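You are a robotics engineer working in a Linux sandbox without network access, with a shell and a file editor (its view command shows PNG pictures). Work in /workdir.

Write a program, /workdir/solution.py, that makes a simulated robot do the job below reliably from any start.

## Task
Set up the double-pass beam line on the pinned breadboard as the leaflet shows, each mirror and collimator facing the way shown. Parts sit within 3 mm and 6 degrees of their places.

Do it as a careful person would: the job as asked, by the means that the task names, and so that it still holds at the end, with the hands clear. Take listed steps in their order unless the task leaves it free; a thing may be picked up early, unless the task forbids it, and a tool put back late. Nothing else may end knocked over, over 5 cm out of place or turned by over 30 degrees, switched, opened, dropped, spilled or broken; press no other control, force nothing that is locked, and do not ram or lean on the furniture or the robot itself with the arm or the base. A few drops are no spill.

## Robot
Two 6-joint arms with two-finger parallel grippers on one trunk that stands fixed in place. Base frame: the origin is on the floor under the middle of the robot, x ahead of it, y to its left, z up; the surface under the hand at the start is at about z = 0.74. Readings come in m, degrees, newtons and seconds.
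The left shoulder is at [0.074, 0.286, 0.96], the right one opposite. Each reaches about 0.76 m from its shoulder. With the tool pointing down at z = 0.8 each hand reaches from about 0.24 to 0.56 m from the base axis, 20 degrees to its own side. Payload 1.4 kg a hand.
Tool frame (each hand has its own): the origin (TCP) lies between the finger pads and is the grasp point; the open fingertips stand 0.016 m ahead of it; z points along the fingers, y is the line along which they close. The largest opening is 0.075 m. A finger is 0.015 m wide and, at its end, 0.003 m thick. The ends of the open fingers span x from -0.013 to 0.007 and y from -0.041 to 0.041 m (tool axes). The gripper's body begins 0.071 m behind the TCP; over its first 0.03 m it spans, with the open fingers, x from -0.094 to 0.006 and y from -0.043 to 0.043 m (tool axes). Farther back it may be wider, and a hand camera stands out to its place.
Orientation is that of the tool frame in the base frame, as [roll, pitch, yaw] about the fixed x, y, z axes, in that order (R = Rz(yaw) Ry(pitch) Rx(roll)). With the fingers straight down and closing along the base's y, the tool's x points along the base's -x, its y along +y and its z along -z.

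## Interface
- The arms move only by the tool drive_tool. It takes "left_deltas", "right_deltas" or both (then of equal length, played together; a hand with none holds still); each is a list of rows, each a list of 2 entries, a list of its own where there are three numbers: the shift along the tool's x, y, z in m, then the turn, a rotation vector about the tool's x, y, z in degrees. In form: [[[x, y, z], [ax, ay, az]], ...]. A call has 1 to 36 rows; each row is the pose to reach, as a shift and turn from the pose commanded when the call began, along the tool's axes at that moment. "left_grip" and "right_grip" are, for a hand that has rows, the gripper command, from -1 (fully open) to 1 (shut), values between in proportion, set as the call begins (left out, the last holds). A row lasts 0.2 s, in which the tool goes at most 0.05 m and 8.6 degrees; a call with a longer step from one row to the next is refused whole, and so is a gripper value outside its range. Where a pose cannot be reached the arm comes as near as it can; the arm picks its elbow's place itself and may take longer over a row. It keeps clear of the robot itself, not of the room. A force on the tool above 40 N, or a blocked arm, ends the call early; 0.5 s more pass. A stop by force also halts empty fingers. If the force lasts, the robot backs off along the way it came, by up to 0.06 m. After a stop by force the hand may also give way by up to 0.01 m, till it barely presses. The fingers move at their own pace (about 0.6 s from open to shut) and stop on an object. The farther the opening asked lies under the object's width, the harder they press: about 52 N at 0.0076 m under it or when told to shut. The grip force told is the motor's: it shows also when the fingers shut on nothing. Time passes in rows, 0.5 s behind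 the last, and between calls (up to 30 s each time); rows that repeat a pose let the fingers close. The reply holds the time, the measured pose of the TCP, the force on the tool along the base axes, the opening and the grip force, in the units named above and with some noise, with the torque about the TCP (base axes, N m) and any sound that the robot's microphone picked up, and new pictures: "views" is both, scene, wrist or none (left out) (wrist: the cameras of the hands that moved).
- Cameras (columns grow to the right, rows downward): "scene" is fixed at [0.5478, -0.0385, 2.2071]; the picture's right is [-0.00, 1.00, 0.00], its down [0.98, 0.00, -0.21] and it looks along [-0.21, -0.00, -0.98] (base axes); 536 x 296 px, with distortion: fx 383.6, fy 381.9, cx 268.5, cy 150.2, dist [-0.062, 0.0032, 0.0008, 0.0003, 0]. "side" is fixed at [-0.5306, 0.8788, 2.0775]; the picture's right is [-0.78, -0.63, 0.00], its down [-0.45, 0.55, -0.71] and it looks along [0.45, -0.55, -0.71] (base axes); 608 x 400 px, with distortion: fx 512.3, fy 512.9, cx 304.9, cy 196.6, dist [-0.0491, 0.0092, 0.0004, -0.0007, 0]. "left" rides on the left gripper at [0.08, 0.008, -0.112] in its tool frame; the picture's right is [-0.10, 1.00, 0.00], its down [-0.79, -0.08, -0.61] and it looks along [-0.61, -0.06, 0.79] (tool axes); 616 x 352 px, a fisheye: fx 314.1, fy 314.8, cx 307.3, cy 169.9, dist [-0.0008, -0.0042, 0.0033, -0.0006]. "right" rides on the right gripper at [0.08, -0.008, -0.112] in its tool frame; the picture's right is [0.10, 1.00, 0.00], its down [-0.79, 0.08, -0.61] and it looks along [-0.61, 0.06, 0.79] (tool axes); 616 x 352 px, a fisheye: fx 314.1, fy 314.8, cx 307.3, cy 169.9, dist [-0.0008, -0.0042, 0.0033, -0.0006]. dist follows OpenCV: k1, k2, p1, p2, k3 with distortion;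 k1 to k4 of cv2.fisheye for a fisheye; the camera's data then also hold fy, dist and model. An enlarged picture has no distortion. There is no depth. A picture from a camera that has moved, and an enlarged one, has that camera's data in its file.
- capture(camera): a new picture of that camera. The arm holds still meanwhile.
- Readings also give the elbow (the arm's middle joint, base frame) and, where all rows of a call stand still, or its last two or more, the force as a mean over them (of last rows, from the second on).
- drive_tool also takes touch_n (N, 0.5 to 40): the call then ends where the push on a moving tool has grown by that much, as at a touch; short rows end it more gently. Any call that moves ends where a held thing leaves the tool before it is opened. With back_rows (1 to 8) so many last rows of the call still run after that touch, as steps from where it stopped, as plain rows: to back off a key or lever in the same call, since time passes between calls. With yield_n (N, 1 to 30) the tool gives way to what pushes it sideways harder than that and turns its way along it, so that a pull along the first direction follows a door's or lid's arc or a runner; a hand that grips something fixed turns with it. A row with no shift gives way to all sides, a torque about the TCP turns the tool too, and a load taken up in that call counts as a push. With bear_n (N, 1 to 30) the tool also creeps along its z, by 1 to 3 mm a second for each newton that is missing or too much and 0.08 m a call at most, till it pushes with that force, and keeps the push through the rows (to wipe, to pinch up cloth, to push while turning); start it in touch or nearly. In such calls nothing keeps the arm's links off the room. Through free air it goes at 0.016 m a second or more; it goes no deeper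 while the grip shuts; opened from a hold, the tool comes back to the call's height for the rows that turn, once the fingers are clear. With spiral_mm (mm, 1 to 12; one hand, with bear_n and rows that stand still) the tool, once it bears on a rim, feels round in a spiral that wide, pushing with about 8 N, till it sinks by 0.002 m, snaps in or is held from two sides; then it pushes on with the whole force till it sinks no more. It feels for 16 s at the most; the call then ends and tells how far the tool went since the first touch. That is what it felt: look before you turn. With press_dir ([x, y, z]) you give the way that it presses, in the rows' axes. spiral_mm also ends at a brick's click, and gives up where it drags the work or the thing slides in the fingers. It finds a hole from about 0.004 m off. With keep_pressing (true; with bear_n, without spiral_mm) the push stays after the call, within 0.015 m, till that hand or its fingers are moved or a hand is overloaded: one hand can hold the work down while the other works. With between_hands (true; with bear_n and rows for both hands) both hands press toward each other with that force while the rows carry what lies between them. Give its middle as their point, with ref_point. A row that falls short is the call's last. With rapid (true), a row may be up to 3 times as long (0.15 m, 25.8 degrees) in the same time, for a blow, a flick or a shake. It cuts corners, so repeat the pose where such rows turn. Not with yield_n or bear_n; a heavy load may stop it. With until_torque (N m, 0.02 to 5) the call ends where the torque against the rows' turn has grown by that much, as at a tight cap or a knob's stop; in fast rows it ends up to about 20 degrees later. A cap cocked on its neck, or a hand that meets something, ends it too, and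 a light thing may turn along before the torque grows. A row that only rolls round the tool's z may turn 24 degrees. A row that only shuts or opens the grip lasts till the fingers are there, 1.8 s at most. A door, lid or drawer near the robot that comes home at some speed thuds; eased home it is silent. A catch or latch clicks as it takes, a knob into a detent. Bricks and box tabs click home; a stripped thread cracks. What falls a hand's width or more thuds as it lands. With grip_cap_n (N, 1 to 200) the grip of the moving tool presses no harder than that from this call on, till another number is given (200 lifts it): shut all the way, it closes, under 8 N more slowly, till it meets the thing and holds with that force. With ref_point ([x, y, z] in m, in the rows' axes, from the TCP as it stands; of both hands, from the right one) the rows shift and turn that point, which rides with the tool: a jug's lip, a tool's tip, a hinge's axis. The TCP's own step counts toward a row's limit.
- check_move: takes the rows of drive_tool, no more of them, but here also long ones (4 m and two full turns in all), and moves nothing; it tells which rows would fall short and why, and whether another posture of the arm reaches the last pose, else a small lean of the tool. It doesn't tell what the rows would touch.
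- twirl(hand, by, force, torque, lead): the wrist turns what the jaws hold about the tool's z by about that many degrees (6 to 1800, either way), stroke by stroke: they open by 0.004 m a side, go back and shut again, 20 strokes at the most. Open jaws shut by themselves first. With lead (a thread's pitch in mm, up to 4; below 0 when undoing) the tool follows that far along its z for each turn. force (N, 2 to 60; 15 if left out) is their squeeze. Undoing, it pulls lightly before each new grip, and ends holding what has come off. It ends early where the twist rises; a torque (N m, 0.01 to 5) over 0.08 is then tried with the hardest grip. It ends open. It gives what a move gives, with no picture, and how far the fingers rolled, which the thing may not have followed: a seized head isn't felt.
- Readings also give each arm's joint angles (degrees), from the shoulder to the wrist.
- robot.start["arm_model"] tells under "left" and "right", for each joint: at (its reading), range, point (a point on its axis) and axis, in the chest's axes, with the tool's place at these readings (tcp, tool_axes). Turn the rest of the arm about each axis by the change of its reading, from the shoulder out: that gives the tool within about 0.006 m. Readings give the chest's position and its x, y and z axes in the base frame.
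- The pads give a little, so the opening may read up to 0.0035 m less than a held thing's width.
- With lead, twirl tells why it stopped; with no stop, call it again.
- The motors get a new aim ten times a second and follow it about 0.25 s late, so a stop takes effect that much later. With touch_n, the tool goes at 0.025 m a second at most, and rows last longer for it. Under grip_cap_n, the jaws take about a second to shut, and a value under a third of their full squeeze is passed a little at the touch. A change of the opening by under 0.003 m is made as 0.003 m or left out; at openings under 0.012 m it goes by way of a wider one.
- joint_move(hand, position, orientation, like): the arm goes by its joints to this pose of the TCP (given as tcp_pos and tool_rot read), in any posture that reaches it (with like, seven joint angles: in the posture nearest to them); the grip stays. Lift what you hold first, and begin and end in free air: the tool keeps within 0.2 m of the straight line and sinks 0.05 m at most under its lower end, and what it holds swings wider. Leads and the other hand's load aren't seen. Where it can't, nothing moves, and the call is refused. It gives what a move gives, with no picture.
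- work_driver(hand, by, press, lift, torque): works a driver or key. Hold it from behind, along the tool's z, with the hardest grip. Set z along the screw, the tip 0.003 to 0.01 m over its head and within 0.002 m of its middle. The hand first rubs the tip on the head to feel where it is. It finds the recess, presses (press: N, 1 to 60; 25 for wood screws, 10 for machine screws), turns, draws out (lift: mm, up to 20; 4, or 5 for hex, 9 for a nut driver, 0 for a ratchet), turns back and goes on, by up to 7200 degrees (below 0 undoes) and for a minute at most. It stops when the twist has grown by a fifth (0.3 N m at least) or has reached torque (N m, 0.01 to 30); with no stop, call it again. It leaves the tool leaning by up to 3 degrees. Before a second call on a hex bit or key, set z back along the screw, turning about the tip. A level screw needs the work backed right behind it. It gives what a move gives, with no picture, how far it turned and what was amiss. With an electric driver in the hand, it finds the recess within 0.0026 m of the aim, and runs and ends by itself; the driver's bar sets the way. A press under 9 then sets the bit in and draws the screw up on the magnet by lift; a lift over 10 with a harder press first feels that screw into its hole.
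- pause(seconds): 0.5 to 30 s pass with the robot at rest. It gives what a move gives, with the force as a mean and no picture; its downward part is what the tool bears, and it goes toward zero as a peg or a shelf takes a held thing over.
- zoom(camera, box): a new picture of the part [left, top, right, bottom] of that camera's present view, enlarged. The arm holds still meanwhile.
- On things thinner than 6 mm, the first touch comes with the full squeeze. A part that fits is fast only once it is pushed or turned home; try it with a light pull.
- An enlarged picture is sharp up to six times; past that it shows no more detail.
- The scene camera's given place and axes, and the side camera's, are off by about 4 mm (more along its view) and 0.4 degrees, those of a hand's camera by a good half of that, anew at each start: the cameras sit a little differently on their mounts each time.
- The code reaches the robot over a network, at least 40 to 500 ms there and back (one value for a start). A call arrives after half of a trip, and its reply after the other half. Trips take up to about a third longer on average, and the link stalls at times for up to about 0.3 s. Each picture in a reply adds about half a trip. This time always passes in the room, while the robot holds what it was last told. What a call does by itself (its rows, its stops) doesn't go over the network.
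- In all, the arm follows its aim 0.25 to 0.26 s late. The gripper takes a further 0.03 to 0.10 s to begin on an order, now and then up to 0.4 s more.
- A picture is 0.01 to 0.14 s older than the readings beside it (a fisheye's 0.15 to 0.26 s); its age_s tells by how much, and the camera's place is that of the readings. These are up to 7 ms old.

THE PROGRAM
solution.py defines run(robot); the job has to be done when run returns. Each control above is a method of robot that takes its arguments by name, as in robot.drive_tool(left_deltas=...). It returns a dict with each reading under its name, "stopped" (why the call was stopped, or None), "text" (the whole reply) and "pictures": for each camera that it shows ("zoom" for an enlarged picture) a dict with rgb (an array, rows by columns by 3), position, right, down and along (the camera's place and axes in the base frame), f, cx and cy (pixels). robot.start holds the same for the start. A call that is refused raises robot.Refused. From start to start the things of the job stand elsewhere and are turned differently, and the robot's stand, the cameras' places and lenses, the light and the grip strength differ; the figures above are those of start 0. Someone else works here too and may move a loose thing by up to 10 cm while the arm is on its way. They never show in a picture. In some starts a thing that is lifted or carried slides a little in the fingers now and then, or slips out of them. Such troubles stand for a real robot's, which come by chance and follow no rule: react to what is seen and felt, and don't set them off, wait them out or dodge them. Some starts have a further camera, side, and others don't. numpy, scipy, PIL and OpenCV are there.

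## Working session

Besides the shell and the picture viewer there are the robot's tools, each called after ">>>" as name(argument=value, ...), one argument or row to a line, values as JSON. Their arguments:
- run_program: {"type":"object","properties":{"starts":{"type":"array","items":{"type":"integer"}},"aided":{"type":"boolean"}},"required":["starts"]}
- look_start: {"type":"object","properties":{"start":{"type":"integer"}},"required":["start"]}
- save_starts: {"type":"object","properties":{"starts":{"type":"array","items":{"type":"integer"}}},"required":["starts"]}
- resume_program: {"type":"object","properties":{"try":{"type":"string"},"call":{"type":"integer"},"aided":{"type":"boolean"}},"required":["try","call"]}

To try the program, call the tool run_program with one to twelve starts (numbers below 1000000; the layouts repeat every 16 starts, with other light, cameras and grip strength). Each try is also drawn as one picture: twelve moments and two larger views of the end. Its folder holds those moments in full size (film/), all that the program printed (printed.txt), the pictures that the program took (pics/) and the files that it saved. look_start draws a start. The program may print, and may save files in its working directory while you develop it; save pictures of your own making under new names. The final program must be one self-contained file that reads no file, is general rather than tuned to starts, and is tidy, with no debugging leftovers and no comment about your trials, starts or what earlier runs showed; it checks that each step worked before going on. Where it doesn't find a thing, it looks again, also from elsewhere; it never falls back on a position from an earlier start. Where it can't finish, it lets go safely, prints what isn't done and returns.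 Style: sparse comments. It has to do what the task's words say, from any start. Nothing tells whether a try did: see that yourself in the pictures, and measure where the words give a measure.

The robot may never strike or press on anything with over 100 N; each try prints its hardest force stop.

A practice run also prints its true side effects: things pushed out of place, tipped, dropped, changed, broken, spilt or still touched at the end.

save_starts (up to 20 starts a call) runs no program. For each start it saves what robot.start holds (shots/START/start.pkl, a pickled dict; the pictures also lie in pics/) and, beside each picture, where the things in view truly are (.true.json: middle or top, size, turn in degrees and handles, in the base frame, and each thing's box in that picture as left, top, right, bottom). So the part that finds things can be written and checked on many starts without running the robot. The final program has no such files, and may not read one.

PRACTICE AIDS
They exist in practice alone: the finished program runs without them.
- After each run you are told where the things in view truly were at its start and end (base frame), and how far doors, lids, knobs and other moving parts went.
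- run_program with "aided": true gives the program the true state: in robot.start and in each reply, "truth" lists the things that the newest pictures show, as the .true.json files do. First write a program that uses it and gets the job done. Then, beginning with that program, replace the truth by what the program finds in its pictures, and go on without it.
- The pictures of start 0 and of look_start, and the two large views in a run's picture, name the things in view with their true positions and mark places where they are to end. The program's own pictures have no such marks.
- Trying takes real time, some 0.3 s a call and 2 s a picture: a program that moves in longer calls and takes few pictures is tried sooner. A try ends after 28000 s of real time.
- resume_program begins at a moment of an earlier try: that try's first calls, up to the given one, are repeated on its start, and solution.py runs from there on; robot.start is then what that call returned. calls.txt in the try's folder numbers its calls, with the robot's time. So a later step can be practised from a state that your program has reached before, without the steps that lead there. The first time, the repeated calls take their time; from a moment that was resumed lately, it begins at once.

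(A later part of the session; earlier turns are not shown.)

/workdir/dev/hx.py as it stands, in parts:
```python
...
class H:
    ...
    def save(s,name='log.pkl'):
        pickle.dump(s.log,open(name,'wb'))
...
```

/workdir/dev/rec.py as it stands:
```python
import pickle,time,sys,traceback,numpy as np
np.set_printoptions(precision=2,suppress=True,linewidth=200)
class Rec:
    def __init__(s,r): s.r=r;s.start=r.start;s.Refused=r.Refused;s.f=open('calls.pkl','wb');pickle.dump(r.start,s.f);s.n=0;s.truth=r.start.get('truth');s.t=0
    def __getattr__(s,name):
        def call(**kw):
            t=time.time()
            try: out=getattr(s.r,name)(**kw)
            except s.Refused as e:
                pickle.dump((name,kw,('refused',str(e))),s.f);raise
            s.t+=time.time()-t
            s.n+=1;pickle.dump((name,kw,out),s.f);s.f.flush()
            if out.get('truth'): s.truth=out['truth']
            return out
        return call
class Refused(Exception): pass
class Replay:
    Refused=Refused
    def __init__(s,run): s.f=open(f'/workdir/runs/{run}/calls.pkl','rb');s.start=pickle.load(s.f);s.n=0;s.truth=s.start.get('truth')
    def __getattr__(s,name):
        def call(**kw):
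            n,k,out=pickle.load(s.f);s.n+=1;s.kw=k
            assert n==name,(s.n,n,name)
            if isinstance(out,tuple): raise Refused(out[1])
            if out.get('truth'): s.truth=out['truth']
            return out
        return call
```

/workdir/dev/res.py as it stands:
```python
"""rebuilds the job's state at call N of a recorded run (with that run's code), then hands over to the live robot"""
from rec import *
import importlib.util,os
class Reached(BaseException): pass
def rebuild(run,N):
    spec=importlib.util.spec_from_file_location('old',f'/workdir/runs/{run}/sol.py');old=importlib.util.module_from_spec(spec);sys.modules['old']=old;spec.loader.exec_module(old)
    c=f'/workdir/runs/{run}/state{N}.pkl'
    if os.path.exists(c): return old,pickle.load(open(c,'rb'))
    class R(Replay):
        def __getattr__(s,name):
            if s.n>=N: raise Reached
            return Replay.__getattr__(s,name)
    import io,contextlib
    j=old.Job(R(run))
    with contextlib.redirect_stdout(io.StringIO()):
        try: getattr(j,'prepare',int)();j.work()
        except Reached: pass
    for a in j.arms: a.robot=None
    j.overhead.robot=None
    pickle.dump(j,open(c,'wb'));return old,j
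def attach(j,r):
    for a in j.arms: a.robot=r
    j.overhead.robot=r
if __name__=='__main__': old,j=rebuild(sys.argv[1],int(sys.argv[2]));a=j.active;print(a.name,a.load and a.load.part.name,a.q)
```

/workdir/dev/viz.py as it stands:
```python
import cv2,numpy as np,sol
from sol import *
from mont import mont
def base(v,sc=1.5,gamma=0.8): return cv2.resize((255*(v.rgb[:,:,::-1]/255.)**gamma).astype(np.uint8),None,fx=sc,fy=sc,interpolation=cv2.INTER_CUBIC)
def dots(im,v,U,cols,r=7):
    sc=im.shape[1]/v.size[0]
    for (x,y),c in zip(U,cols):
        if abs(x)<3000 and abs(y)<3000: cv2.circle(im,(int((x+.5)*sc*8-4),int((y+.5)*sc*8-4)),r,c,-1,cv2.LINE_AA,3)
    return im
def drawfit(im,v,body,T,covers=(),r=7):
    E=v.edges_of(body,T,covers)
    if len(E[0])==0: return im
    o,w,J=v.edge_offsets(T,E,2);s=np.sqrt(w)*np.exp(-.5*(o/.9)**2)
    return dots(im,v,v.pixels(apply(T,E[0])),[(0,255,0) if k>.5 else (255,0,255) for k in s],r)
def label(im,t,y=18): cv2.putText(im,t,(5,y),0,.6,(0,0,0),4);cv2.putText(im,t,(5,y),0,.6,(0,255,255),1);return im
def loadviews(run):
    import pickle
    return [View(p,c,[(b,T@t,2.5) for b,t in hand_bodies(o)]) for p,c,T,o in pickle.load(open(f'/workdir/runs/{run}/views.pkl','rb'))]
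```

```bash
cd /workdir; cat src/p7*.py
```

```text
    def overlook(self, arm, q, point):
        """Joint angles above these from which a point shows well."""
        best = None
        for nod in range(0, 40, 3):
            look = q + (0, 0, 0, nod, 0, 0)
            look = arm.above(look, self.bench.hover(arm.tool(look)))
            if nod and (arm.room(look) < 6 or self.bench.gap(arm, look[None], hand_points(60))[0] < 5):
                break
            best, seen = look, apply(inv(arm.tool(look) @ arm.eye), point)
            if -seen[1] < 0.3 * seen[2]:
                break
        return best

    def sight(self, view, part, slack, with_slot=None):
        """The best sighting of a part near its known pose, whichever way it faces."""
        def attempt(T, *sigmas):
            doubt = level_doubt(T, slack, slack, *sigmas, 2 * slack)
            return Sighting(view, part.name, T, doubt, slack, covers, with_slot)

        covers = [c for c in self.bench.covers(part) if not with_slot or norm((c[1] - part.T)[:2, 3]) > 10]
        certain = part.with_slot if part.name in HOLDER_OF else part.kind.twofold or part.rest
        found = []
        for way in [part] if certain else [part, Part(part.name, part.T @ part.kind.reverse)]:
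            level = likelier(attempt(way.settled, 0.6, 0.2, 0.2), attempt(way.settled, 3, 0.3, 0.3))
            found.append(likelier(level, attempt(way.T, 3, 2, 2)))
        return max(found, key=lambda sighting: sighting.score + sighting.facing)

    def locate(self, view, part):
        """Tells how far a loose part is from where it was thought, None if it is hidden. If gone, it is struck off."""
        bench, best = self.bench, self.sight(view, part, 4, part.with_slot)
        sure = best.score > 0.6
        if not sure:
            if best.hidden:
                return None
            names = sorted({other.name for other in bench.parts if other.station is None} | set(bench.missing()))
            stances = {name: bench.stances(name, part.middle, name == part.name and part.rest) for name in names}
            best = likelier(best, recognise(view, part.middle, stances, bench.covers(part)) or best)
        if best.score < 0.43 or best.name != part.name:
            bench.strike_off(part)
            bench.add(Part(best.name, best.T, best.score), 0.55)
            raise Trouble(f'the {part.name} is not where it was seen')
        change = untwist(inv(part.T) @ best.T)
        part.T, part.score = best.T, max(best.score, part.score)
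        bench.note_slot(part, sure)
        return max(norm(change[:3]), norm(change[3:]))

    def approach(self, carry):
        """Poises the open fingers just over the part and tells how far; None if the carry no longer suits it."""
        arm, part, bench = carry.arm, carry.part, self.bench
        spare = bench.spare(arm, part, part.T, carry.grasp, carry.width, carry.skew)
        self.travel(arm, self.overlook(arm, arm.solve(carry.target)[0], part.middle), carry.width + spare)
        arm.jump(arm.command)
        for look in range(4):
            change = self.locate(arm.look(280, part.middle), part) or 0
            if change > 12 or bench.spare(arm, part, part.T, carry.grasp, carry.width, carry.skew, 1.5) < spare:
                return None
            top = max(apply(part.T, part.kind.body.corners)[:, 2].max() + 5, 48)
            over = top - apply(carry.target, hand_points(round(arm.opening)))[:, 2].min()
            if look and change < 3.5:
                return over
            if look:
                arm.rise(bench.hover(arm.tool()))
            arm.lower(arm.above(arm.solve(carry.target)[0], over), bench.hover(carry.target) - over)

    def pick(self, carry):
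        """Takes the part up; False if the carry has to be planned anew."""
        arm, part = carry.arm, carry.part
        if (over := self.approach(carry)) is None:
            self.lift(arm)
            return False
        opening, spot = arm.opening, carry.target[:3, 3]
        there = arm.home_in((0, 0, 0), spot + (0, 0, over), (0.5, 0.4, 0.4))
        if there:
            arm.reach((0, 0, 0), spot)
            there = arm.home_in((0, 0, 0), spot, (0.2, 0.3, 0.3)) or arm.landed(spot)
        if not there:
            raise Trouble(f'the fingers did not get round the {part.name}')
        arm.grip(0)
        if not arm.holds(carry.width):
            arm.grip(opening)
            raise Trouble(f'the {part.name} was not gripped squarely')
        arm.load = Load(part, inv(arm.tool()) @ turned(part.T, carry.skew), carry.grasp, carry.width)
        self.lift(arm)
        return True

    def lift(self, arm):
        arm.rise(self.bench.hover(arm.tool(), arm.load_points))

    def sight_load(self, arm):
        """Sees how the load sits in the fingers, and returns the view."""
        load, part, tool = arm.load, arm.load.part, arm.tool()
        if not arm.holds(load.width):
            raise Trouble(f'the {part.name} has slipped')
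        view, covers = arm.look(280, apply(tool @ load.hold, (0, 0, 10))), self.bench.covers(part)
        seen, kind, lead = (view.bare(), HELD[part.name], 0.15) if part.name in HELD else (view, None, 0.05)
        doubt = level_doubt(load.anchor, 0.7, 0.7, 0.7, 0.5, 0.25, 0.4)
        best = firm = Sighting(seen, part.name, tool @ load.anchor, doubt, 3, covers, kind)
        moved = norm(apply(inv(tool @ load.anchor), firm.T[:3, 3])) > 2.2
        poor = firm.score < (0.5 if kind else load.score - 0.1)
        if (moved or poor) and not (kind and firm.T[2, 3] < POST_HEIGHT + 6):
            doubt = level_doubt(load.hold, 5, 1.5, 5, 1.5, 8, 1.5)
            for x, z, angle in sorted(product((0, -6, 6), (0, -5, 5, 10), (0, -10, 10)), key=norm):
                start = tool @ shift(x, 0, z) @ turn('y', angle) @ load.hold
                slid = Sighting(seen, part.name, start, doubt, 3, covers, kind)
                slide = untwist(inv(tool) @ slid.T @ inv(load.anchor))
                if norm(slide[:3]) < 13 and norm(slide[3:]) < 16:
                    best = likelier(best, slid, lead if best is firm else 0.03)
                if best.score > max(load.score - 0.04, 0.64):
                    break
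        if best.score > 0.45:
            load.hold, load.score = inv(tool) @ best.T, max(best.score, 0.6)
            if moved or best is not firm:
                load.anchor = load.hold
        part.T = tool @ load.hold
        return view

    def sight_goal(self, arm, goal):
        """Looks at the load and the board; tells by what the arm's pose has to be corrected."""
        part, view = arm.load.part, self.sight_load(arm)
        self.sight_board(arm, view)
        correction = view.camera @ inv(arm.tool() @ arm.eye)
        for holder, slot in self.bench.slots():
            if norm(slot[:3, 3] - goal[:3, 3]) < 5:
                doubt = level_doubt(holder.T, 0.6, 0.6, 0.1, 0.1, 0.1, 1)
                sighting = Sighting(view, holder.name, holder.T, doubt, 1.5, self.bench.covers(holder))
                if sighting.score > 0.45:
                    correction = holder.T @ inv(sighting.T) @ correction
        part.T = correction @ arm.tool() @ arm.load.hold
        return correction

    def spare(self, arm, goal):
        load = arm.load
        return self.bench.spare(arm, load.part, goal, inv(load.hold), load.width, 0, 2.5)

    def seat(self, arm, goal):
        """Lines the load up just over the pins or the slot, and lets it down until it is home."""
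        load, bench = arm.load, self.bench
        entry = POST_HEIGHT if load.part.name in HOLDER_OF else PIN_HEIGHT
        # The camera judges least well along its view, so further tries vary the aim that way.
        along = unit((goal @ inv(load.hold))[:3, 0] * (1, 1, 0))
        variations, error, correction = [0, 0, 1.2, -1.2, 2.2, -2.2], 0.5 * along, np.eye(4)
        for attempt in range(9):
            wanted = shift(*(error + variations[0] * along + (0, 0, entry))) @ goal
            q = arm.swung(arm.solve(inv(correction) @ wanted @ inv(load.hold))[0], 6, load.foot)
            arm.lower(q, bench.hover(arm.tool(q), load.points), load.foot)
            for look in range(4):
                correction = self.sight_goal(arm, goal)
                aim = inv(correction) @ wanted
                there = arm.steer(arm.q, load.foot, aim[:3, 3])
                askew = untwist(inv(aim) @ arm.tool(there) @ load.hold)[3:]
                if max(norm(askew[:2]) / 2.5, abs(askew[2]) / 1.5) > 1 + attempt / 6:
                    break
                if look and (abs(there - arm.q)[3:5] < 0.2 + 0.03 * look).all():
                    # A frame that is pressed without the board in sight may push its holder off the pins.
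                    blind = load.part.name in HOLDER_OF and np.allclose(correction, np.eye(4))
                    if not blind and self.press(arm, goal, aim[:3, 3], entry):
                        return
                    variations.append(variations.pop(0))
                    # Resting on top, the load shows by its height how far off it is seen along the view.
                    excess = load.part.T[2, 3] - goal[2, 3] - entry
                    if abs(excess) < 2:
                        ray = unit((arm.tool() @ arm.eye)[:3, 3] - apply(arm.tool(), load.foot))
                        error = 0.3 * along + ray * np.clip(0.8 * excess / max(ray[2], 0.2), -2.5, 2.5)
                    break
                arm.home_in(load.foot, aim[:3, 3], (0.35, 0.12, 0.14), 6)
            self.lift(arm)
            if not self.spare(arm, goal):
                break
        load.jammed = True
        raise Trouble(f'the {load.part.name} did not go home')

    def press(self, arm, goal, mouth, entry):
        """Swings the load into the mouth by the shoulder alone, then shakes it home."""
        def depth():
            return mouth[2] - apply(arm.tool(), foot)[2]

        foot = arm.load.foot
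        arm.glide(np.linspace(arm.q, arm.swung(arm.q, depth() - 7, foot), 13)[1:])
        for _ in range(3):
            if (before := depth()) > entry - 1:
                break
            arm.shake(foot, mouth - (0, 0, entry if before > 6 else before), 6)
            if depth() < max(before + 2, 4):
                break
        arm.send([arm.eased()] * 2)
        self.sight_goal(arm, goal)
        off = untwist(inv(goal) @ arm.load.part.T)
        return norm(off[:2]) < (5 if off[2] < 2 else 3) and off[2] < entry / 2 and norm(off[3:]) < 6

    def put(self, arm, goal):
        """Carries the load over and sets it down."""
        load, bench = arm.load, self.bench
        T = goal @ inv(load.hold)
        self.travel(arm, arm.above(arm.solve(T)[0], bench.hover(T, load.points)))
        self.sight_load(arm)
        if not self.spare(arm, goal):
            raise Trouble(f'the {load.part.name} has shifted too much in the fingers')
        if on_board(goal[:3, 3]):
            self.seat(arm, goal)
        else:
            self.set_down(arm, goal)
        self.let_go(arm, goal)

    def set_down(self, arm, goal):
        T = shift(z=-3) @ goal @ inv(arm.load.hold)
        arm.lower(arm.solve(T)[0], self.bench.hover(T, arm.load.points), arm.load.foot)

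    def let_go(self, arm, goal):
        arm.grip(arm.load.width + np.clip(self.spare(arm, goal), 8, 12))
        arm.load.part.T, arm.load = Part(arm.load.part.name, goal).settled, None
        self.lift(arm)

    def put_aside(self, arm):
        """Sets the load down on a free spot, upright if the hand can do that."""
        load, bench, kind = arm.load, self.bench, arm.load.part.kind
        for rest in range(len(kind.rests)):
            spots, costs = bench.free_spots(load.part, rest)
            costs[load.jammed & (spots[:, 2, 3] > 0) & (rest == 0)] = np.inf
            spots = spots @ kind.release(rest, inv(load.hold))
            costs += norm(spots[:, :3, 3] - arm.tool()[:3, 3]) / 600 + bench.strain(arm, spots @ inv(load.hold))
            for k in np.argsort(costs)[:150]:
                if np.isfinite(costs[k]) and self.spare(arm, spots[k]):
                    return self.put(arm, spots[k])
        self.put_back(arm)

    def put_back(self, arm):
        load = arm.load
        self.travel(arm, arm.above(arm.solve(load.source @ inv(load.hold))[0], CRUISE))
        self.set_down(arm, load.source)
        self.let_go(arm, load.source)

    def recover(self, arm):
        """Gets the hand up and empty."""
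        load = arm.load
        self.lift(arm)
        if arm.stopped:
            arm.jump(arm.q)
        if load and arm.holds(load.width):
            self.put_aside(arm)
        elif load:
            if arm.clamps:
                self.put_back(arm)
            self.bench.strike_off(load.part)
            arm.load = None

    def attempt(self, step, *arguments):
        """Takes a step and tells whether it went through; if not, the hand is brought back to a safe state."""
        for tries in range(5):
            try:
                self.recover(self.active) if tries else step(*arguments)
                return not tries
            except Trouble as trouble:
                print(trouble)
        raise Trouble(f'the {self.active.name} arm cannot get clear')

    def sight_seat(self, view, part, station):
        """A sighting of a part near its station and, if it sits there, its pose by the plan."""
        sighting = self.sight(view, part, 2)
        goal = min(self.bench.goals(station), key=lambda goal: norm(untwist(inv(goal) @ sighting.T)[3:]))
        if norm(untwist(inv(goal) @ sighting.T)[3:]) < 20:
            seated = Sighting(view, part.name, goal, spread(0.4, 0.4, 0.3, 0.3, 0.3, 0.5), 1.5, self.bench.covers(part))
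            sighting = sighting if is_home(sighting.T, goal) else likelier(seated, sighting, 0.1)
        return sighting, goal if is_home(sighting.T, goal) else None

    def judge(self, view, part, station):
        """Notes whether a part sits at its station; False if the view does not show it well."""
        sighting, home = self.sight_seat(view, part, station)
        if sighting.score < 0.45:
            return False
        part.T, part.station, part.score = (sighting.T, None, sighting.score) if home is None else (home, station, 1)
        return True

    def confirm(self, part, station, view=None):
        """Checks that a part sits at its station, from further sides if need be."""
        shown = False
        for yaw in (None, 0, -40, 40):
            if yaw is not None or not view:
                view = self.look_at(part.middle, 210, 280, yaw or 0)
            if view:
                self.sight_board(self.active, view)
                shown |= self.judge(view, part, station)
            if shown and (part.station is not None or yaw is not None):
                return
        self.bench.strike_off(part)

    def confirm_emptied(self, *places):
        """A frame that comes out of a holder may have pulled it off its pins."""
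        for holder, slot in self.bench.empty_slots():
            if any(norm(T[:3, 3] - slot[:3, 3]) < 10 for T in places):
                self.confirm(holder, holder.station)

    def perform(self, carry):
        arm, part = carry.arm, carry.part
        if self.pick(carry):
            self.put(arm, carry.goal)
            if carry.station is not None:
                self.travel(arm, self.overlook(arm, arm.above(arm.q, -30), part.middle))
                self.confirm(part, carry.station, arm.look(280, part.middle))

    def inspect(self):
        """Checks once more all parts that have been set."""
        bench = self.bench
        unchecked = [part for station in range(len(STATIONS)) if (part := bench.seated(station))]
        while unchecked:
            first = unchecked.pop(0)
            view = self.look_at(first.middle, 230, 280)
            self.confirm(first, first.station, view)
            for part in list(unchecked):
                if view and view.shows(apply(part.T, part.kind.body.corners)).all():
                    sighting, home = self.sight_seat(view, part, part.station)
                    if sighting.score > 0.55 and home is not None:
                        unchecked.remove(part)

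    def prepare(self):
        self.find_board()
        for arm in self.arms:
            self.calibrate(arm)
        self.find_leaflet()

    def work(self):
        bench = self.bench
        for _ in range(4):
            self.attempt(self.survey)
            for _ in range(45):
                if not (carry := bench.next_carry()):
                    break
                known, source = set(bench.parts), carry.part.T
                carry.part.carries += 1
                if not self.attempt(self.perform, carry):
                    carry.part.failures.append((carry.arm, carry.grasp))
                if carry.part.name in HOLDER_OF:
                    self.attempt(self.confirm_emptied, source, carry.goal)
                if known - set(bench.parts):
                    self.attempt(self.survey)
            if self.attempt(self.inspect) and not bench.undone():
                return
            self.verify_all(np.inf)

    def finish(self):
        """Lets go, takes the hands away and tells what is not done."""
        arm = self.active
        if arm and arm.load:
            with suppress(Trouble):
                lowest = min(apply(arm.tool(), arm.load.points), key=lambda point: point[2])
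                arm.rise(ground(lowest) - lowest[2])
            with suppress(Trouble):
                self.let_go(arm, arm.tool() @ arm.load.hold)
        with suppress(Trouble):
            self.park()
        for name, T in self.bench.undone():
            print(f'not done: the {name} at x {T[0, 3]:.0f}, y {T[1, 3]:.0f} mm on the breadboard')


def run(robot):
    job = Job(robot)
    try:
        job.prepare()
        job.work()
    except Trouble as trouble:
        print(trouble)
    job.finish()
```

```bash
cd /workdir; cat src/p6*.py; cat dev/wrapper.py; sed -n 1,120p dev/drive.py
```

```text
# ---------------------------------------------------------------- the job

class Job:
    def __init__(self, robot):
        self.arms = [Arm(robot, name, shift(-500, 0, -752)) for name in ('right', 'left')]
        self.overhead, self.bench = Overhead(robot, self.arms), Bench(self.arms)
        self.active = None

    @staticmethod
    def rest_angles(arm):
        return backward(arm.side, shift(160, 570 * arm.side, 1000) @ tool_down(70 * arm.side))[0]

    def find_board(self):
        for arm in self.arms:
            arm.jump(self.rest_angles(arm))
        first, doubt = self.overhead.stand, spread(15, 15, 7, 0.4, 0.4, 3)
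        guesses = board_guesses(self.overhead.look((0, 0, 0), 950), 220)
        for clarity, width, guess in product((0.4, 0.2, 0), (320, 280, 400), guesses):
            self.overhead.stand = inv(guess) @ first
            fit = fit_board(self.overhead.look((0, 0, 0), width), doubt, clarity=clarity)
            if fit and fit.score > 0.45:
                self.overhead.stand = inv(fit.T) @ self.overhead.stand
                board = inv(self.overhead.stand)
                for arm in self.arms:
                    arm.stand = inv(shift(*board[:2, 3], 752) @ turn('z', heading(board)))
                return
        raise Trouble('the breadboard was not found')

    def find_leaflet(self):
        for look in (lambda: self.look_at((200, 0, 60), 440, 350), lambda: self.overhead.look((220, 0, 60), 560)):
            if (view := look()) and (T := locate_leaflet(view)) is not None:
                self.bench.leaflet = (leaflet_stand(215), T)
                return
            self.park()

    def clutters(self):
        """Yields what shows from above and is not accounted for, a piece of the bench at a time."""
        self.park()
        for tile in product((-130, 130), (-240, 20, 280), [0]):
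            yield Clutter(self.overhead.look(tile, 460), self.bench.covers() + [(*self.bench.leaflet, 0)])

    def identify(self, view, point, names, close):
        """Notes and returns the part at a point if it is one of these. A close view also tells one that has fallen."""
        bench = self.bench
        found = recognise(view, point, {name: bench.stances(name, point, close) for name in names}, bench.covers())
        merit = found.merit if found else 0
        if close and merit < 0.6:
            other = recognise(view, point, {name: bench.leanings(name, point) for name in names}, bench.covers(), True)
            if other and other.score > 0.58 and other.explained > 0.52 and other.merit > merit + 0.04:
                found = other
        if found and found.explained > 0.3:
            part = Part(found.name, found.T, found.score)
            if (close or not bench.mistaken(part)) and bench.add(part, 0.5 if part.rest else 0.44):
                return part

    def survey(self):
        """Looks for all parts whose place is not known: from above, then with the hands' cameras."""
        bench = self.bench
        for clutter in self.clutters():
            for point in clutter.spots(0.25):
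                names = bench.missing() + [part.name for part in bench.parts if part.score < 0.58]
                if names and not on_board(point) and self.identify(self.overhead.look(point, 190), point, names, False):
                    clutter.explain(bench.covers())
        self.verify_all(0.52)
        if bench.missing():
            self.search()

    def search(self):
        """Takes close looks where parts were last seen and at all that is not accounted for, the plainest first."""
        bench, clutters = self.bench, list(self.clutters())
        last_seen = [np.r_[part.middle[:2], TABLE + 15] for part in bench.mistakes if part.name in bench.missing()]
        spots = list(thin_out(np.reshape(last_seen, (-1, 3)), 30))
        for least, yaw in ((0.65, 10), (0.65, -50), (0.42, 50), (0.27, -10)):
            for clutter in clutters:
                plain = list(clutter.spots(least))
                spots = [spot for spot in spots if all(norm(spot - other) > 30 for other in plain)]
                spots = plain + spots if least > 0.5 else spots + plain
            for spot in spots:
                if bench.missing() and (view := self.look_at(spot, 230, 280, yaw)):
                    if part := self.identify(view, spot, bench.missing(), True):
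                        self.attempt(self.verify, part)

    def verify(self, part):
        """Looks at a loose part from other sides; it is struck off unless a look agrees with the one before."""
        for yaw in (-30, 30, 0):
            view = self.look_at(part.middle, 220, 280, yaw)
            if view and (change := self.locate(view, part)) is not None and change < 6:
                return
        self.bench.strike_off(part)

    def verify_all(self, score):
        for part in list(self.bench.parts):
            if part in self.bench.parts and part.station is None and part.score < score:
                self.attempt(self.verify, part)

    def look_at(self, point, distance, size, yaw=0):
        """A picture of a point from whichever hand gets there, or None."""
        arms = self.arms[::-1] if point[1] > 0 else self.arms
        for further, arm, lean, more in product((0, 60, 120), arms, (0, 15, -15, 30, 45), (0, -30, 30)):
            q = self.viewpoint(arm, point, distance + further, yaw + more, lean)
            if q is not None:
                self.travel(arm, q, opening=0)
                return arm.look(size, point)

    def travel(self, arm, q, opening=None):
        """Goes to these joint angles, in a bow if the hand or its load would not stay clear otherwise."""
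        if self.active not in (None, arm):
            self.park()
        self.active = arm
        points = np.vstack([hand_points(round(max(arm.opening, opening or 0))), arm.load_points])
        path = np.array([arm.q] + arm.line(arm.q, q))
        swell = np.sin(np.pi * np.linspace(0, 1, len(path))) ** 2

        def margins(way):
            heights = apply_each(arm.tool(way), points)[..., 2].min(1)
            return np.c_[heights, self.bench.gap(arm, way, points), arm.room(way)]

        extra = min(len(path), 20) * swell[:, None] * (1, 0.5, 0)
        needed = np.minimum(margins(path[[0, -1]]).min(0), (CRUISE, 20, 10)) - 3 + extra
        best = None
        for bow in BOWS:
            way = path + swell[:, None] * bow
            lack = (needed - margins(way)).max()
            if not best or lack < best[0]:
                best = (lack, way)
            if lack <= 0:
                break
        arm.follow(best[1][1:], opening)

    def park(self):
        if self.active:
            self.travel(self.active, self.rest_angles(self.active))
        self.active = None

    def viewpoint(self, arm, target, distance, yaw, lean, roll=0):
        """Joint angles from which the target shows just ahead of the fingers, or None."""
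        T = tool_down(yaw, lean, roll)
        ray = (T @ arm.eye)[:3, :3] @ unit(np.array([0, -0.25, 1]))
        T[:3, 3] = np.asarray(target) - distance * ray - (T @ arm.eye)[:3, 3]
        q, room = arm.solve(T)
        height = apply(T, hand_points(0))[:, 2].min() - CRUISE
        return q if min(room, height, self.bench.gap(arm, q[None], hand_points(0))[0]) > 20 else None

    def sight_board(self, arm, view):
        """Corrects a view by the board's lines, which calibrate the arm too, or else by the parts on the board."""
        bench, doubt = self.bench, arm.board_doubt()
        seated = [part for part in bench.parts if part.station is not None]
        if fit := fit_board(view, doubt, bench.covers()):
            arm.learn(inv(view.camera) @ fit.T, fit.cov)
        elif seated:
            body = filled_board(tuple(part.station for part in seated))
            fit = Fit(view, body, np.eye(4), doubt, narrowing(3 * view.scale(view.on_level(view.middle, 0))),
                      bench.covers(*seated))
        if fit and fit.score > 0.45:
            view.move(inv(fit.T))
        return fit

    def calibrate(self, arm):
        """Looks at the board from many postures, first from afar."""
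        rng = np.random.default_rng(0)
        options = []
        for _ in range(600):
            target = (rng.uniform(-20, 20), rng.uniform(-130, 130), 0)
            distance, yaw = rng.uniform(230, 370), rng.uniform(-100, 100)
            q = self.viewpoint(arm, target, distance, yaw, rng.uniform(-20, 35), rng.uniform(-20, 20))
            if q is not None:
                options.append((q, distance - 2 * abs(yaw)))
        options = np.array([q for q, _ in sorted(options, key=lambda o: -o[1])])
        chosen = [0]
        for _ in range(24):
            self.travel(arm, options[chosen[-1]], opening=0)
            self.sight_board(arm, arm.look(280))
            if len(arm.sightings) >= 12:
                return
            gaps = norm((options[:, None] - options[chosen]) * (1.5, 1.5, 1, 1, 1.5, 0.6)).min(1)
            chosen.append(int(gaps[:max(len(options) * len(chosen) // 4, 1)].argmax()))
        raise Trouble(f'the {arm.name} arm does not see the breadboard well enough')
import sys; sys.path.insert(0,'/workdir/dev')
from drive import run
"""development wrapper: logs the job's steps, draws its sightings"""
from rec import *
import sol,os
from sol import *
from viz import *
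def hook(cls,name,after):
    f=getattr(cls,name)
    def g(*a,**k):
        try: out=f(*a,**k)
        except Trouble as e: say(f'!! {name}: {e}');raise
        after(out,*a,**k);return out
    setattr(cls,name,g)
S={}
def say(*a): print(f"[{S['r'].n} {time.time()-S['t']:.0f}s]",*a,file=S['log'],flush=True)
def setup(r,logname='log.txt'):
    S.update(r=r,t=time.time(),log=open(logname,'w'))
    from t6 import desc
    hook(Bench,'next_carry',lambda c,b: say('\n== CARRY',(desc(c),'rest',c.part.rest,Part(c.part.name,c.goal).rest,c.part.middle[:2].round().tolist()) if c else None))
    hook(Job,'survey',lambda o,j,*a: say('survey missing',j.bench.missing(),[(p.name[:6],*p.T[:2,3].round().astype(int).tolist(),round(heading(p.T)),round(float(p.score),2)) for p in j.bench.parts if p.station is None]))
    hook(Job,'identify',lambda o,j,v,p,n,c: c and say(' identify',p[:2].round(),n,o and (o.name,o.T[:3,3].round(),o.rest,round(float(o.score),2))))
    hook(Job,'verify',lambda o,j,p: say(' VERIFY',p.name,p in j.bench.parts))
    hook(Job,'find_leaflet',lambda o,j: say('leaflet',untwist(j.bench.leaflet[1])))
    hook(Job,'calibrate',lambda o,j,a: say('cal',a.name,a.cal[:6],a.cal[18:24],np.abs(a.board_errors(a.cal,a.sightings)).mean(0)))
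    f=Job.sight
    def sight(j,view,part,slack,*a):
        o=f(j,view,part,slack,*a);say(f' sight {part.name} {o.score:.2f}',untwist(inv(part.T)@o.T),'z',o.T[2,3].round(1));return o
    Job.sight=sight
    hook(Arm,'reach',lambda o,a,p,g: say(' reach mm',apply(a.tool(),p)-g,'give %.3f'%a.ways[0,2]))
    h=Arm.home_in
    def hi(a,p,g,t,height=0):
        n=S['r'].n;o=h(a,p,g,t,height);say(' home_in',o,S['r'].n-n,'nudges',(a.swung(a.steer(a.q,p,g),height,p)-a.q)[STEERED]);return o
    Arm.home_in=hi
    hook(Arm,'grip',lambda o,a,w: say(f' grip {w:.0f} -> {a.opening:.1f}'))
    g=Job.sight_load
    def sl(j,arm):
        L=arm.load;an=L.anchor;h=L.hold;v=g(j,arm)
        def d(h): return np.r_[h[:3,3]-an[:3,3],untwist(h@inv(an))[3:]].round(1).tolist()
        say(f' load {L.score:.2f}',d(L.hold),'SLID' if L.anchor is not an else '','UNSEEN' if L.hold is h else '');return v
    Job.sight_load=sl
    hook(Job,'sight_board',lambda o,j,a,v: len(a.sightings)>12 and say(' board',(f'{o.score:.2f} n{o.count}',untwist(o.T).round(2).tolist(),np.sqrt(o.cov.diagonal()).round(2).tolist()) if o else None))
    hook(Job,'sight_goal',lambda o,j,a,goal: say(' off goal',untwist(inv(goal)@a.load.part.T),'corr',None if o is None else apply(o,goal[:3,3])-goal[:3,3]))
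    hook(Arm,'shake',lambda o,a,p,g,f: say(' shake',apply(a.tool(),p)-g))
    hook(Job,'press',lambda o,*a: say(' PRESS',o))
    hook(Job,'judge',lambda o,j,v,p,k: say(' JUDGE',p.name,k,p.station,o))
    hook(Job,'inspect',lambda o,j: say('INSPECTED undone',[n for n,_ in j.bench.undone()]))
    for n in('perform','recover','work'): hook(Job,n,lambda *a:None)
def droppy(r,parts=4,frames=2):
    """practice only: lets chosen parts fall on their first lift"""
    rng=np.random.default_rng(int(r.start['pictures']['scene']['rgb'].sum()))
    names=sorted(set(n for n,_ in STATIONS[:PINNED]))+['holder']*2
    todo=list(rng.choice(names,parts,replace=False))+list(rng.choice(list(HOLDER_OF),frames,replace=False))
    f=Job.pick
    def pick(j,c):
        if c.part.name not in todo or c.part.rest: return f(j,c)
        j.lift=lambda arm: None if arm.load else Job.lift(j,arm)
        try: ok=f(j,c)
        finally: del j.lift
        if not ok: return ok
        todo.remove(c.part.name);h=rng.uniform(25,75);c.arm.rise(h);c.arm.grip(c.width+10);c.arm.grip(0);say(f' DROPPED {c.part.name} from {h:.0f} at',c.part.middle[:2].round())
        raise Trouble('dropped')
    Job.pick=pick
def run(robot):
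    r=Rec(robot)
    if os.path.exists('/workdir/dev/DROPS') and r.truth: open('drops.txt','w').write(open('/workdir/dev/DROPS').read());droppy(r,*map(int,open('/workdir/dev/DROPS').read().split()))
    setup(r);open('sol.py','w').write(open(sol.__file__).read())
    try: sol.run(r)
    except Exception: say(traceback.format_exc());print('CRASH',traceback.format_exc()[-300:])
    say('end; robot time',round(r.t))

def resume(robot,run,N,survey=False):
    """goes on from between two carries of an earlier run, with the present code"""
    import subprocess
    c=f'/workdir/runs/{run}/state{N}.pkl'
    if not os.path.exists(c): subprocess.run(['python3','/workdir/dev/res.py',run,str(N)],cwd='/workdir/dev')
    sys.modules['old']=sol;j=pickle.load(open(c,'rb'));r=Rec(robot);setup(r);open('sol.py','w').write(open(sol.__file__).read());open('from.txt','w').write(c)
    for a in j.arms: a.robot=r;a.blocked=False
    j.overhead.robot=r
    for p in j.bench.parts: p.kind=KINDS[p.name]
    f=j.survey
    def once(*a): j.survey=f
    if not survey: j.survey=once
    try:
        try: j.work()
        except Trouble as e: print(e)
        j.finish()
    except Exception: say(traceback.format_exc());print('CRASH',traceback.format_exc()[-300:])
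    say('end; robot time',round(r.t))
```

```bash
cd /workdir; cut -c1-170 runs/032_start135/calls.txt | awk 'NR<=5 || (NR>=440 && NR<=520)'; ls runs/032_start135/pics | sed -n '380,470p' | grep png | tr '\n' ' '
```

```text
1 1.7 s joint_move
2 3.9 s joint_move
3 4.1 s zoom
4 4.5 s zoom
5 12.3 s drive_tool
440 929.8 s drive_tool
441 930.7 s joint_move
442 930.9 s zoom
443 934.1 s drive_tool
444 936.5 s drive_tool
445 936.7 s zoom
446 940.0 s drive_tool
447 942.4 s drive_tool
448 944.9 s drive_tool
449 946.2 s drive_tool
450 947.5 s drive_tool
451 950.4 s drive_tool
452 957.8 s drive_tool
453 958.7 s joint_move
454 958.9 s zoom
455 961.6 s drive_tool
456 964.1 s drive_tool
457 964.3 s zoom
458 967.6 s drive_tool
459 970.1 s drive_tool
460 971.4 s drive_tool
461 972.6 s drive_tool
462 975.5 s drive_tool
463 982.4 s drive_tool
464 983.3 s joint_move
465 983.5 s zoom
466 986.7 s drive_tool
467 989.2 s drive_tool
468 989.4 s zoom
469 992.6 s drive_tool
470 993.9 s drive_tool
471 995.6 s drive_tool
472 998.5 s drive_tool
473 1004.9 s drive_tool
474 1005.8 s joint_move
475 1006.0 s zoom
476 1008.8 s drive_tool
477 1011.3 s drive_tool
478 1011.5 s zoom
479 1014.1 s drive_tool
480 1016.6 s drive_tool
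481 1017.9 s drive_tool
482 1019.2 s drive_tool
483 1022.1 s drive_tool
484 1029.3 s drive_tool
485 1030.2 s joint_move
486 1030.4 s zoom
487 1033.1 s drive_tool
488 1035.5 s drive_tool
489 1035.7 s zoom
490 1039.1 s drive_tool
491 1041.6 s drive_tool
492 1042.9 s drive_tool
493 1044.2 s drive_tool
494 1047.1 s drive_tool
495 1054.7 s drive_tool
496 1055.5 s joint_move
497 1055.7 s zoom
498 1058.6 s drive_tool
499 1061.1 s drive_tool
500 1061.2 s zoom
501 1064.6 s drive_tool
502 1065.8 s drive_tool
503 1067.3 s drive_tool
504 1070.2 s drive_tool
505 1077.7 s drive_tool
506 1078.6 s joint_move
507 1078.8 s zoom
508 1081.5 s drive_tool
509 1084.0 s drive_tool
510 1084.1 s zoom
511 1087.4 s drive_tool
512 1088.7 s drive_tool
513 1090.0 s drive_tool
514 1092.9 s drive_tool
515 1099.2 s drive_tool
516 1100.0 s joint_move
517 1100.2 s zoom
518 1103.1 s drive_tool
519 1105.6 s drive_tool
520 1105.7 s zoom
399_zoom.png 400_zoom.png 401_zoom.png 402_zoom.png 403_zoom.png 406_zoom.png 409_zoom.png 415_zoom.png 419_zoom.png 422_zoom.png 426_zoom.png 430_zoom.png 436_zoom.png 439_zoom.png 447_zoom.png 450_zoom.png 457_zoom.png 461_zoom.png 465_zoom.png 468_zoom.png 471_zoom.png 480_zoom.png 483_zoom.png 491_zoom.png 494_zoom.png 504_zoom.png 507_zoom.png 515_zoom.png 518_zoom.png 526_zoom.png 529_zoom.png 537_zoom.png 540_zoom.png 549_zoom.png 552_zoom.png 559_zoom.png 562_zoom.png 569_zoom.png 573_zoom.png 582_zoom.png 585_zoom.png 593_zoom.png 597_zoom.png 602_zoom.png 605_zoom.png 609_zoom.png 
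```

```bash
cd /workdir; ls runs/032_start135/pics | grep png | tr '\n' ' '; python3 - <<'E'
from PIL import Image,ImageDraw
import glob,os
fs=sorted(glob.glob('/workdir/runs/032_start135/pics/*.png'))
sel=[f for f in fs if 480<=int(os.path.basename(f)[:3])<=640][:24]
W=Image.new('RGB',(6*300,4*300))
for i,f in enumerate(sel):
    im=Image.open(f).convert('RGB');im.thumbnail((300,300));ImageDraw.Draw(im).text((3,3),os.path.basename(f),fill='red');W.paste(im,(i%6*300,i//6*300))
W.save('/workdir/v.png')
E
```

```text
000_left.png 000_right.png 000_scene.png 000_side.png 003_zoom.png 004_zoom.png 007_zoom.png 010_zoom.png 013_zoom.png 015_zoom.png 018_zoom.png 022_zoom.png 026_zoom.png 029_zoom.png 031_zoom.png 034_zoom.png 037_zoom.png 039_zoom.png 042_zoom.png 048_zoom.png 051_zoom.png 053_zoom.png 056_zoom.png 058_zoom.png 061_zoom.png 063_zoom.png 066_zoom.png 069_zoom.png 071_zoom.png 074_zoom.png 076_zoom.png 080_zoom.png 083_zoom.png 084_zoom.png 085_zoom.png 086_zoom.png 087_zoom.png 088_zoom.png 089_zoom.png 090_zoom.png 091_zoom.png 092_zoom.png 093_zoom.png 094_zoom.png 095_zoom.png 096_zoom.png 098_zoom.png 099_zoom.png 100_zoom.png 101_zoom.png 102_zoom.png 103_zoom.png 104_zoom.png 105_zoom.png 106_zoom.png 107_zoom.png 108_zoom.png 109_zoom.png 110_zoom.png 111_zoom.png 112_zoom.png 113_zoom.png 115_zoom.png 116_zoom.png 117_zoom.png 118_zoom.png 119_zoom.png 120_zoom.png 121_zoom.png 122_zoom.png 123_zoom.png 124_zoom.png 125_zoom.png 126_zoom.png 127_zoom.png 128_zoom.png 129_zoom.png 130_zoom.png 131_zoom.png 132_zoom.png 133_zoom.png 134_zoom.png 135_zoom.png 136_zoom.png 138_zoom.png 139_zoom.png 140_zoom.png 141_zoom.png 142_zoom.png 143_zoom.png 144_zoom.png 145_zoom.png 146_zoom.png 147_zoom.png 148_zoom.png 149_zoom.png 150_zoom.png 151_zoom.png 154_zoom.png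 156_zoom.png 159_zoom.png 163_zoom.png 165_zoom.png 169_zoom.png 173_zoom.png 175_zoom.png 178_zoom.png 180_zoom.png 183_zoom.png 186_zoom.png 189_zoom.png 193_zoom.png 198_zoom.png 202_zoom.png 204_zoom.png 208_zoom.png 213_zoom.png 216_zoom.png 219_zoom.png 227_zoom.png 230_zoom.png 234_zoom.png 238_zoom.png 242_zoom.png 246_zoom.png 249_zoom.png 256_zoom.png 259_zoom.png 261_zoom.png 265_zoom.png 270_zoom.png 275_zoom.png 279_zoom.png 284_zoom.png 287_zoom.png 290_zoom.png 295_zoom.png 299_zoom.png 302_zoom.png 305_zoom.png 313_zoom.png 316_zoom.png 318_zoom.png 323_zoom.png 327_zoom.png 333_zoom.png 337_zoom.png 343_zoom.png 346_zoom.png 347_zoom.png 352_zoom.png 356_zoom.png 359_zoom.png 362_zoom.png 363_zoom.png 364_zoom.png 365_zoom.png 366_zoom.png 367_zoom.png 368_zoom.png 369_zoom.png 370_zoom.png 371_zoom.png 372_zoom.png 373_zoom.png 374_zoom.png 375_zoom.png 376_zoom.png 377_zoom.png 378_zoom.png 379_zoom.png 380_zoom.png 381_zoom.png 382_zoom.png 383_zoom.png 384_zoom.png 385_zoom.png 386_zoom.png 387_zoom.png 388_zoom.png 389_zoom.png 390_zoom.png 392_zoom.png 393_zoom.png 394_zoom.png 395_zoom.png 396_zoom.png 397_zoom.png 398_zoom.png 399_zoom.png 400_zoom.png 401_zoom.png 402_zoom.png 403_zoom.png 406_zoom.png 409_zoom.png 415_zoom.png 419_zoom.png 422_zoom.png 426_zoom.png 430_zoom.png 436_zoom.png 439_zoom.png 447_zoom.png 450_zoom.png 457_zoom.png 461_zoom.png 465_zoom.png 468_zoom.png 471_zoom.png 480_zoom.png 483_zoom.png 491_zoom.png 494_zoom.png 504_zoom.png 507_zoom.png 515_zoom.png 518_zoom.png 526_zoom.png 529_zoom.png 537_zoom.png 540_zoom.png 549_zoom.png 552_zoom.png 559_zoom.png 562_zoom.png 569_zoom.png 573_zoom.png 582_zoom.png 585_zoom.png 593_zoom.png 597_zoom.png 602_zoom.png 605_zoom.png 609_zoom.png 612_zoom.png 615_zoom.png 621_zoom.png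 625_zoom.png 626_zoom.png 630_zoom.png 634_zoom.png 637_zoom.png 640_zoom.png 647_zoom.png 650_zoom.png 656_zoom.png 658_zoom.png 662_zoom.png 666_zoom.png 671_zoom.png 674_zoom.png 679_zoom.png 683_zoom.png 688_zoom.png 692_zoom.png 696_zoom.png 701_zoom.png 704_zoom.png 711_zoom.png 714_zoom.png 718_zoom.png 722_zoom.png 726_zoom.png 729_zoom.png 732_zoom.png 737_zoom.png 740_zoom.png 741_zoom.png 747_zoom.png 751_zoom.png 754_zoom.png 757_zoom.png 763_zoom.png 766_zoom.png 768_zoom.png 773_zoom.png 777_zoom.png 780_zoom.png 783_zoom.png 790_zoom.png 793_zoom.png 800_zoom.png 805_zoom.png 809_zoom.png 812_zoom.png 814_zoom.png 819_zoom.png 823_zoom.png 827_zoom.png 829_zoom.png 832_zoom.png 833_zoom.png 834_zoom.png 835_zoom.png 836_zoom.png 837_zoom.png 838_zoom.png 841_zoom.png 844_zoom.png 853_zoom.png 856_zoom.png 859_zoom.png 863_zoom.png 867_zoom.png 870_zoom.png 872_zoom.png 876_zoom.png 880_zoom.png 885_zoom.png 
```

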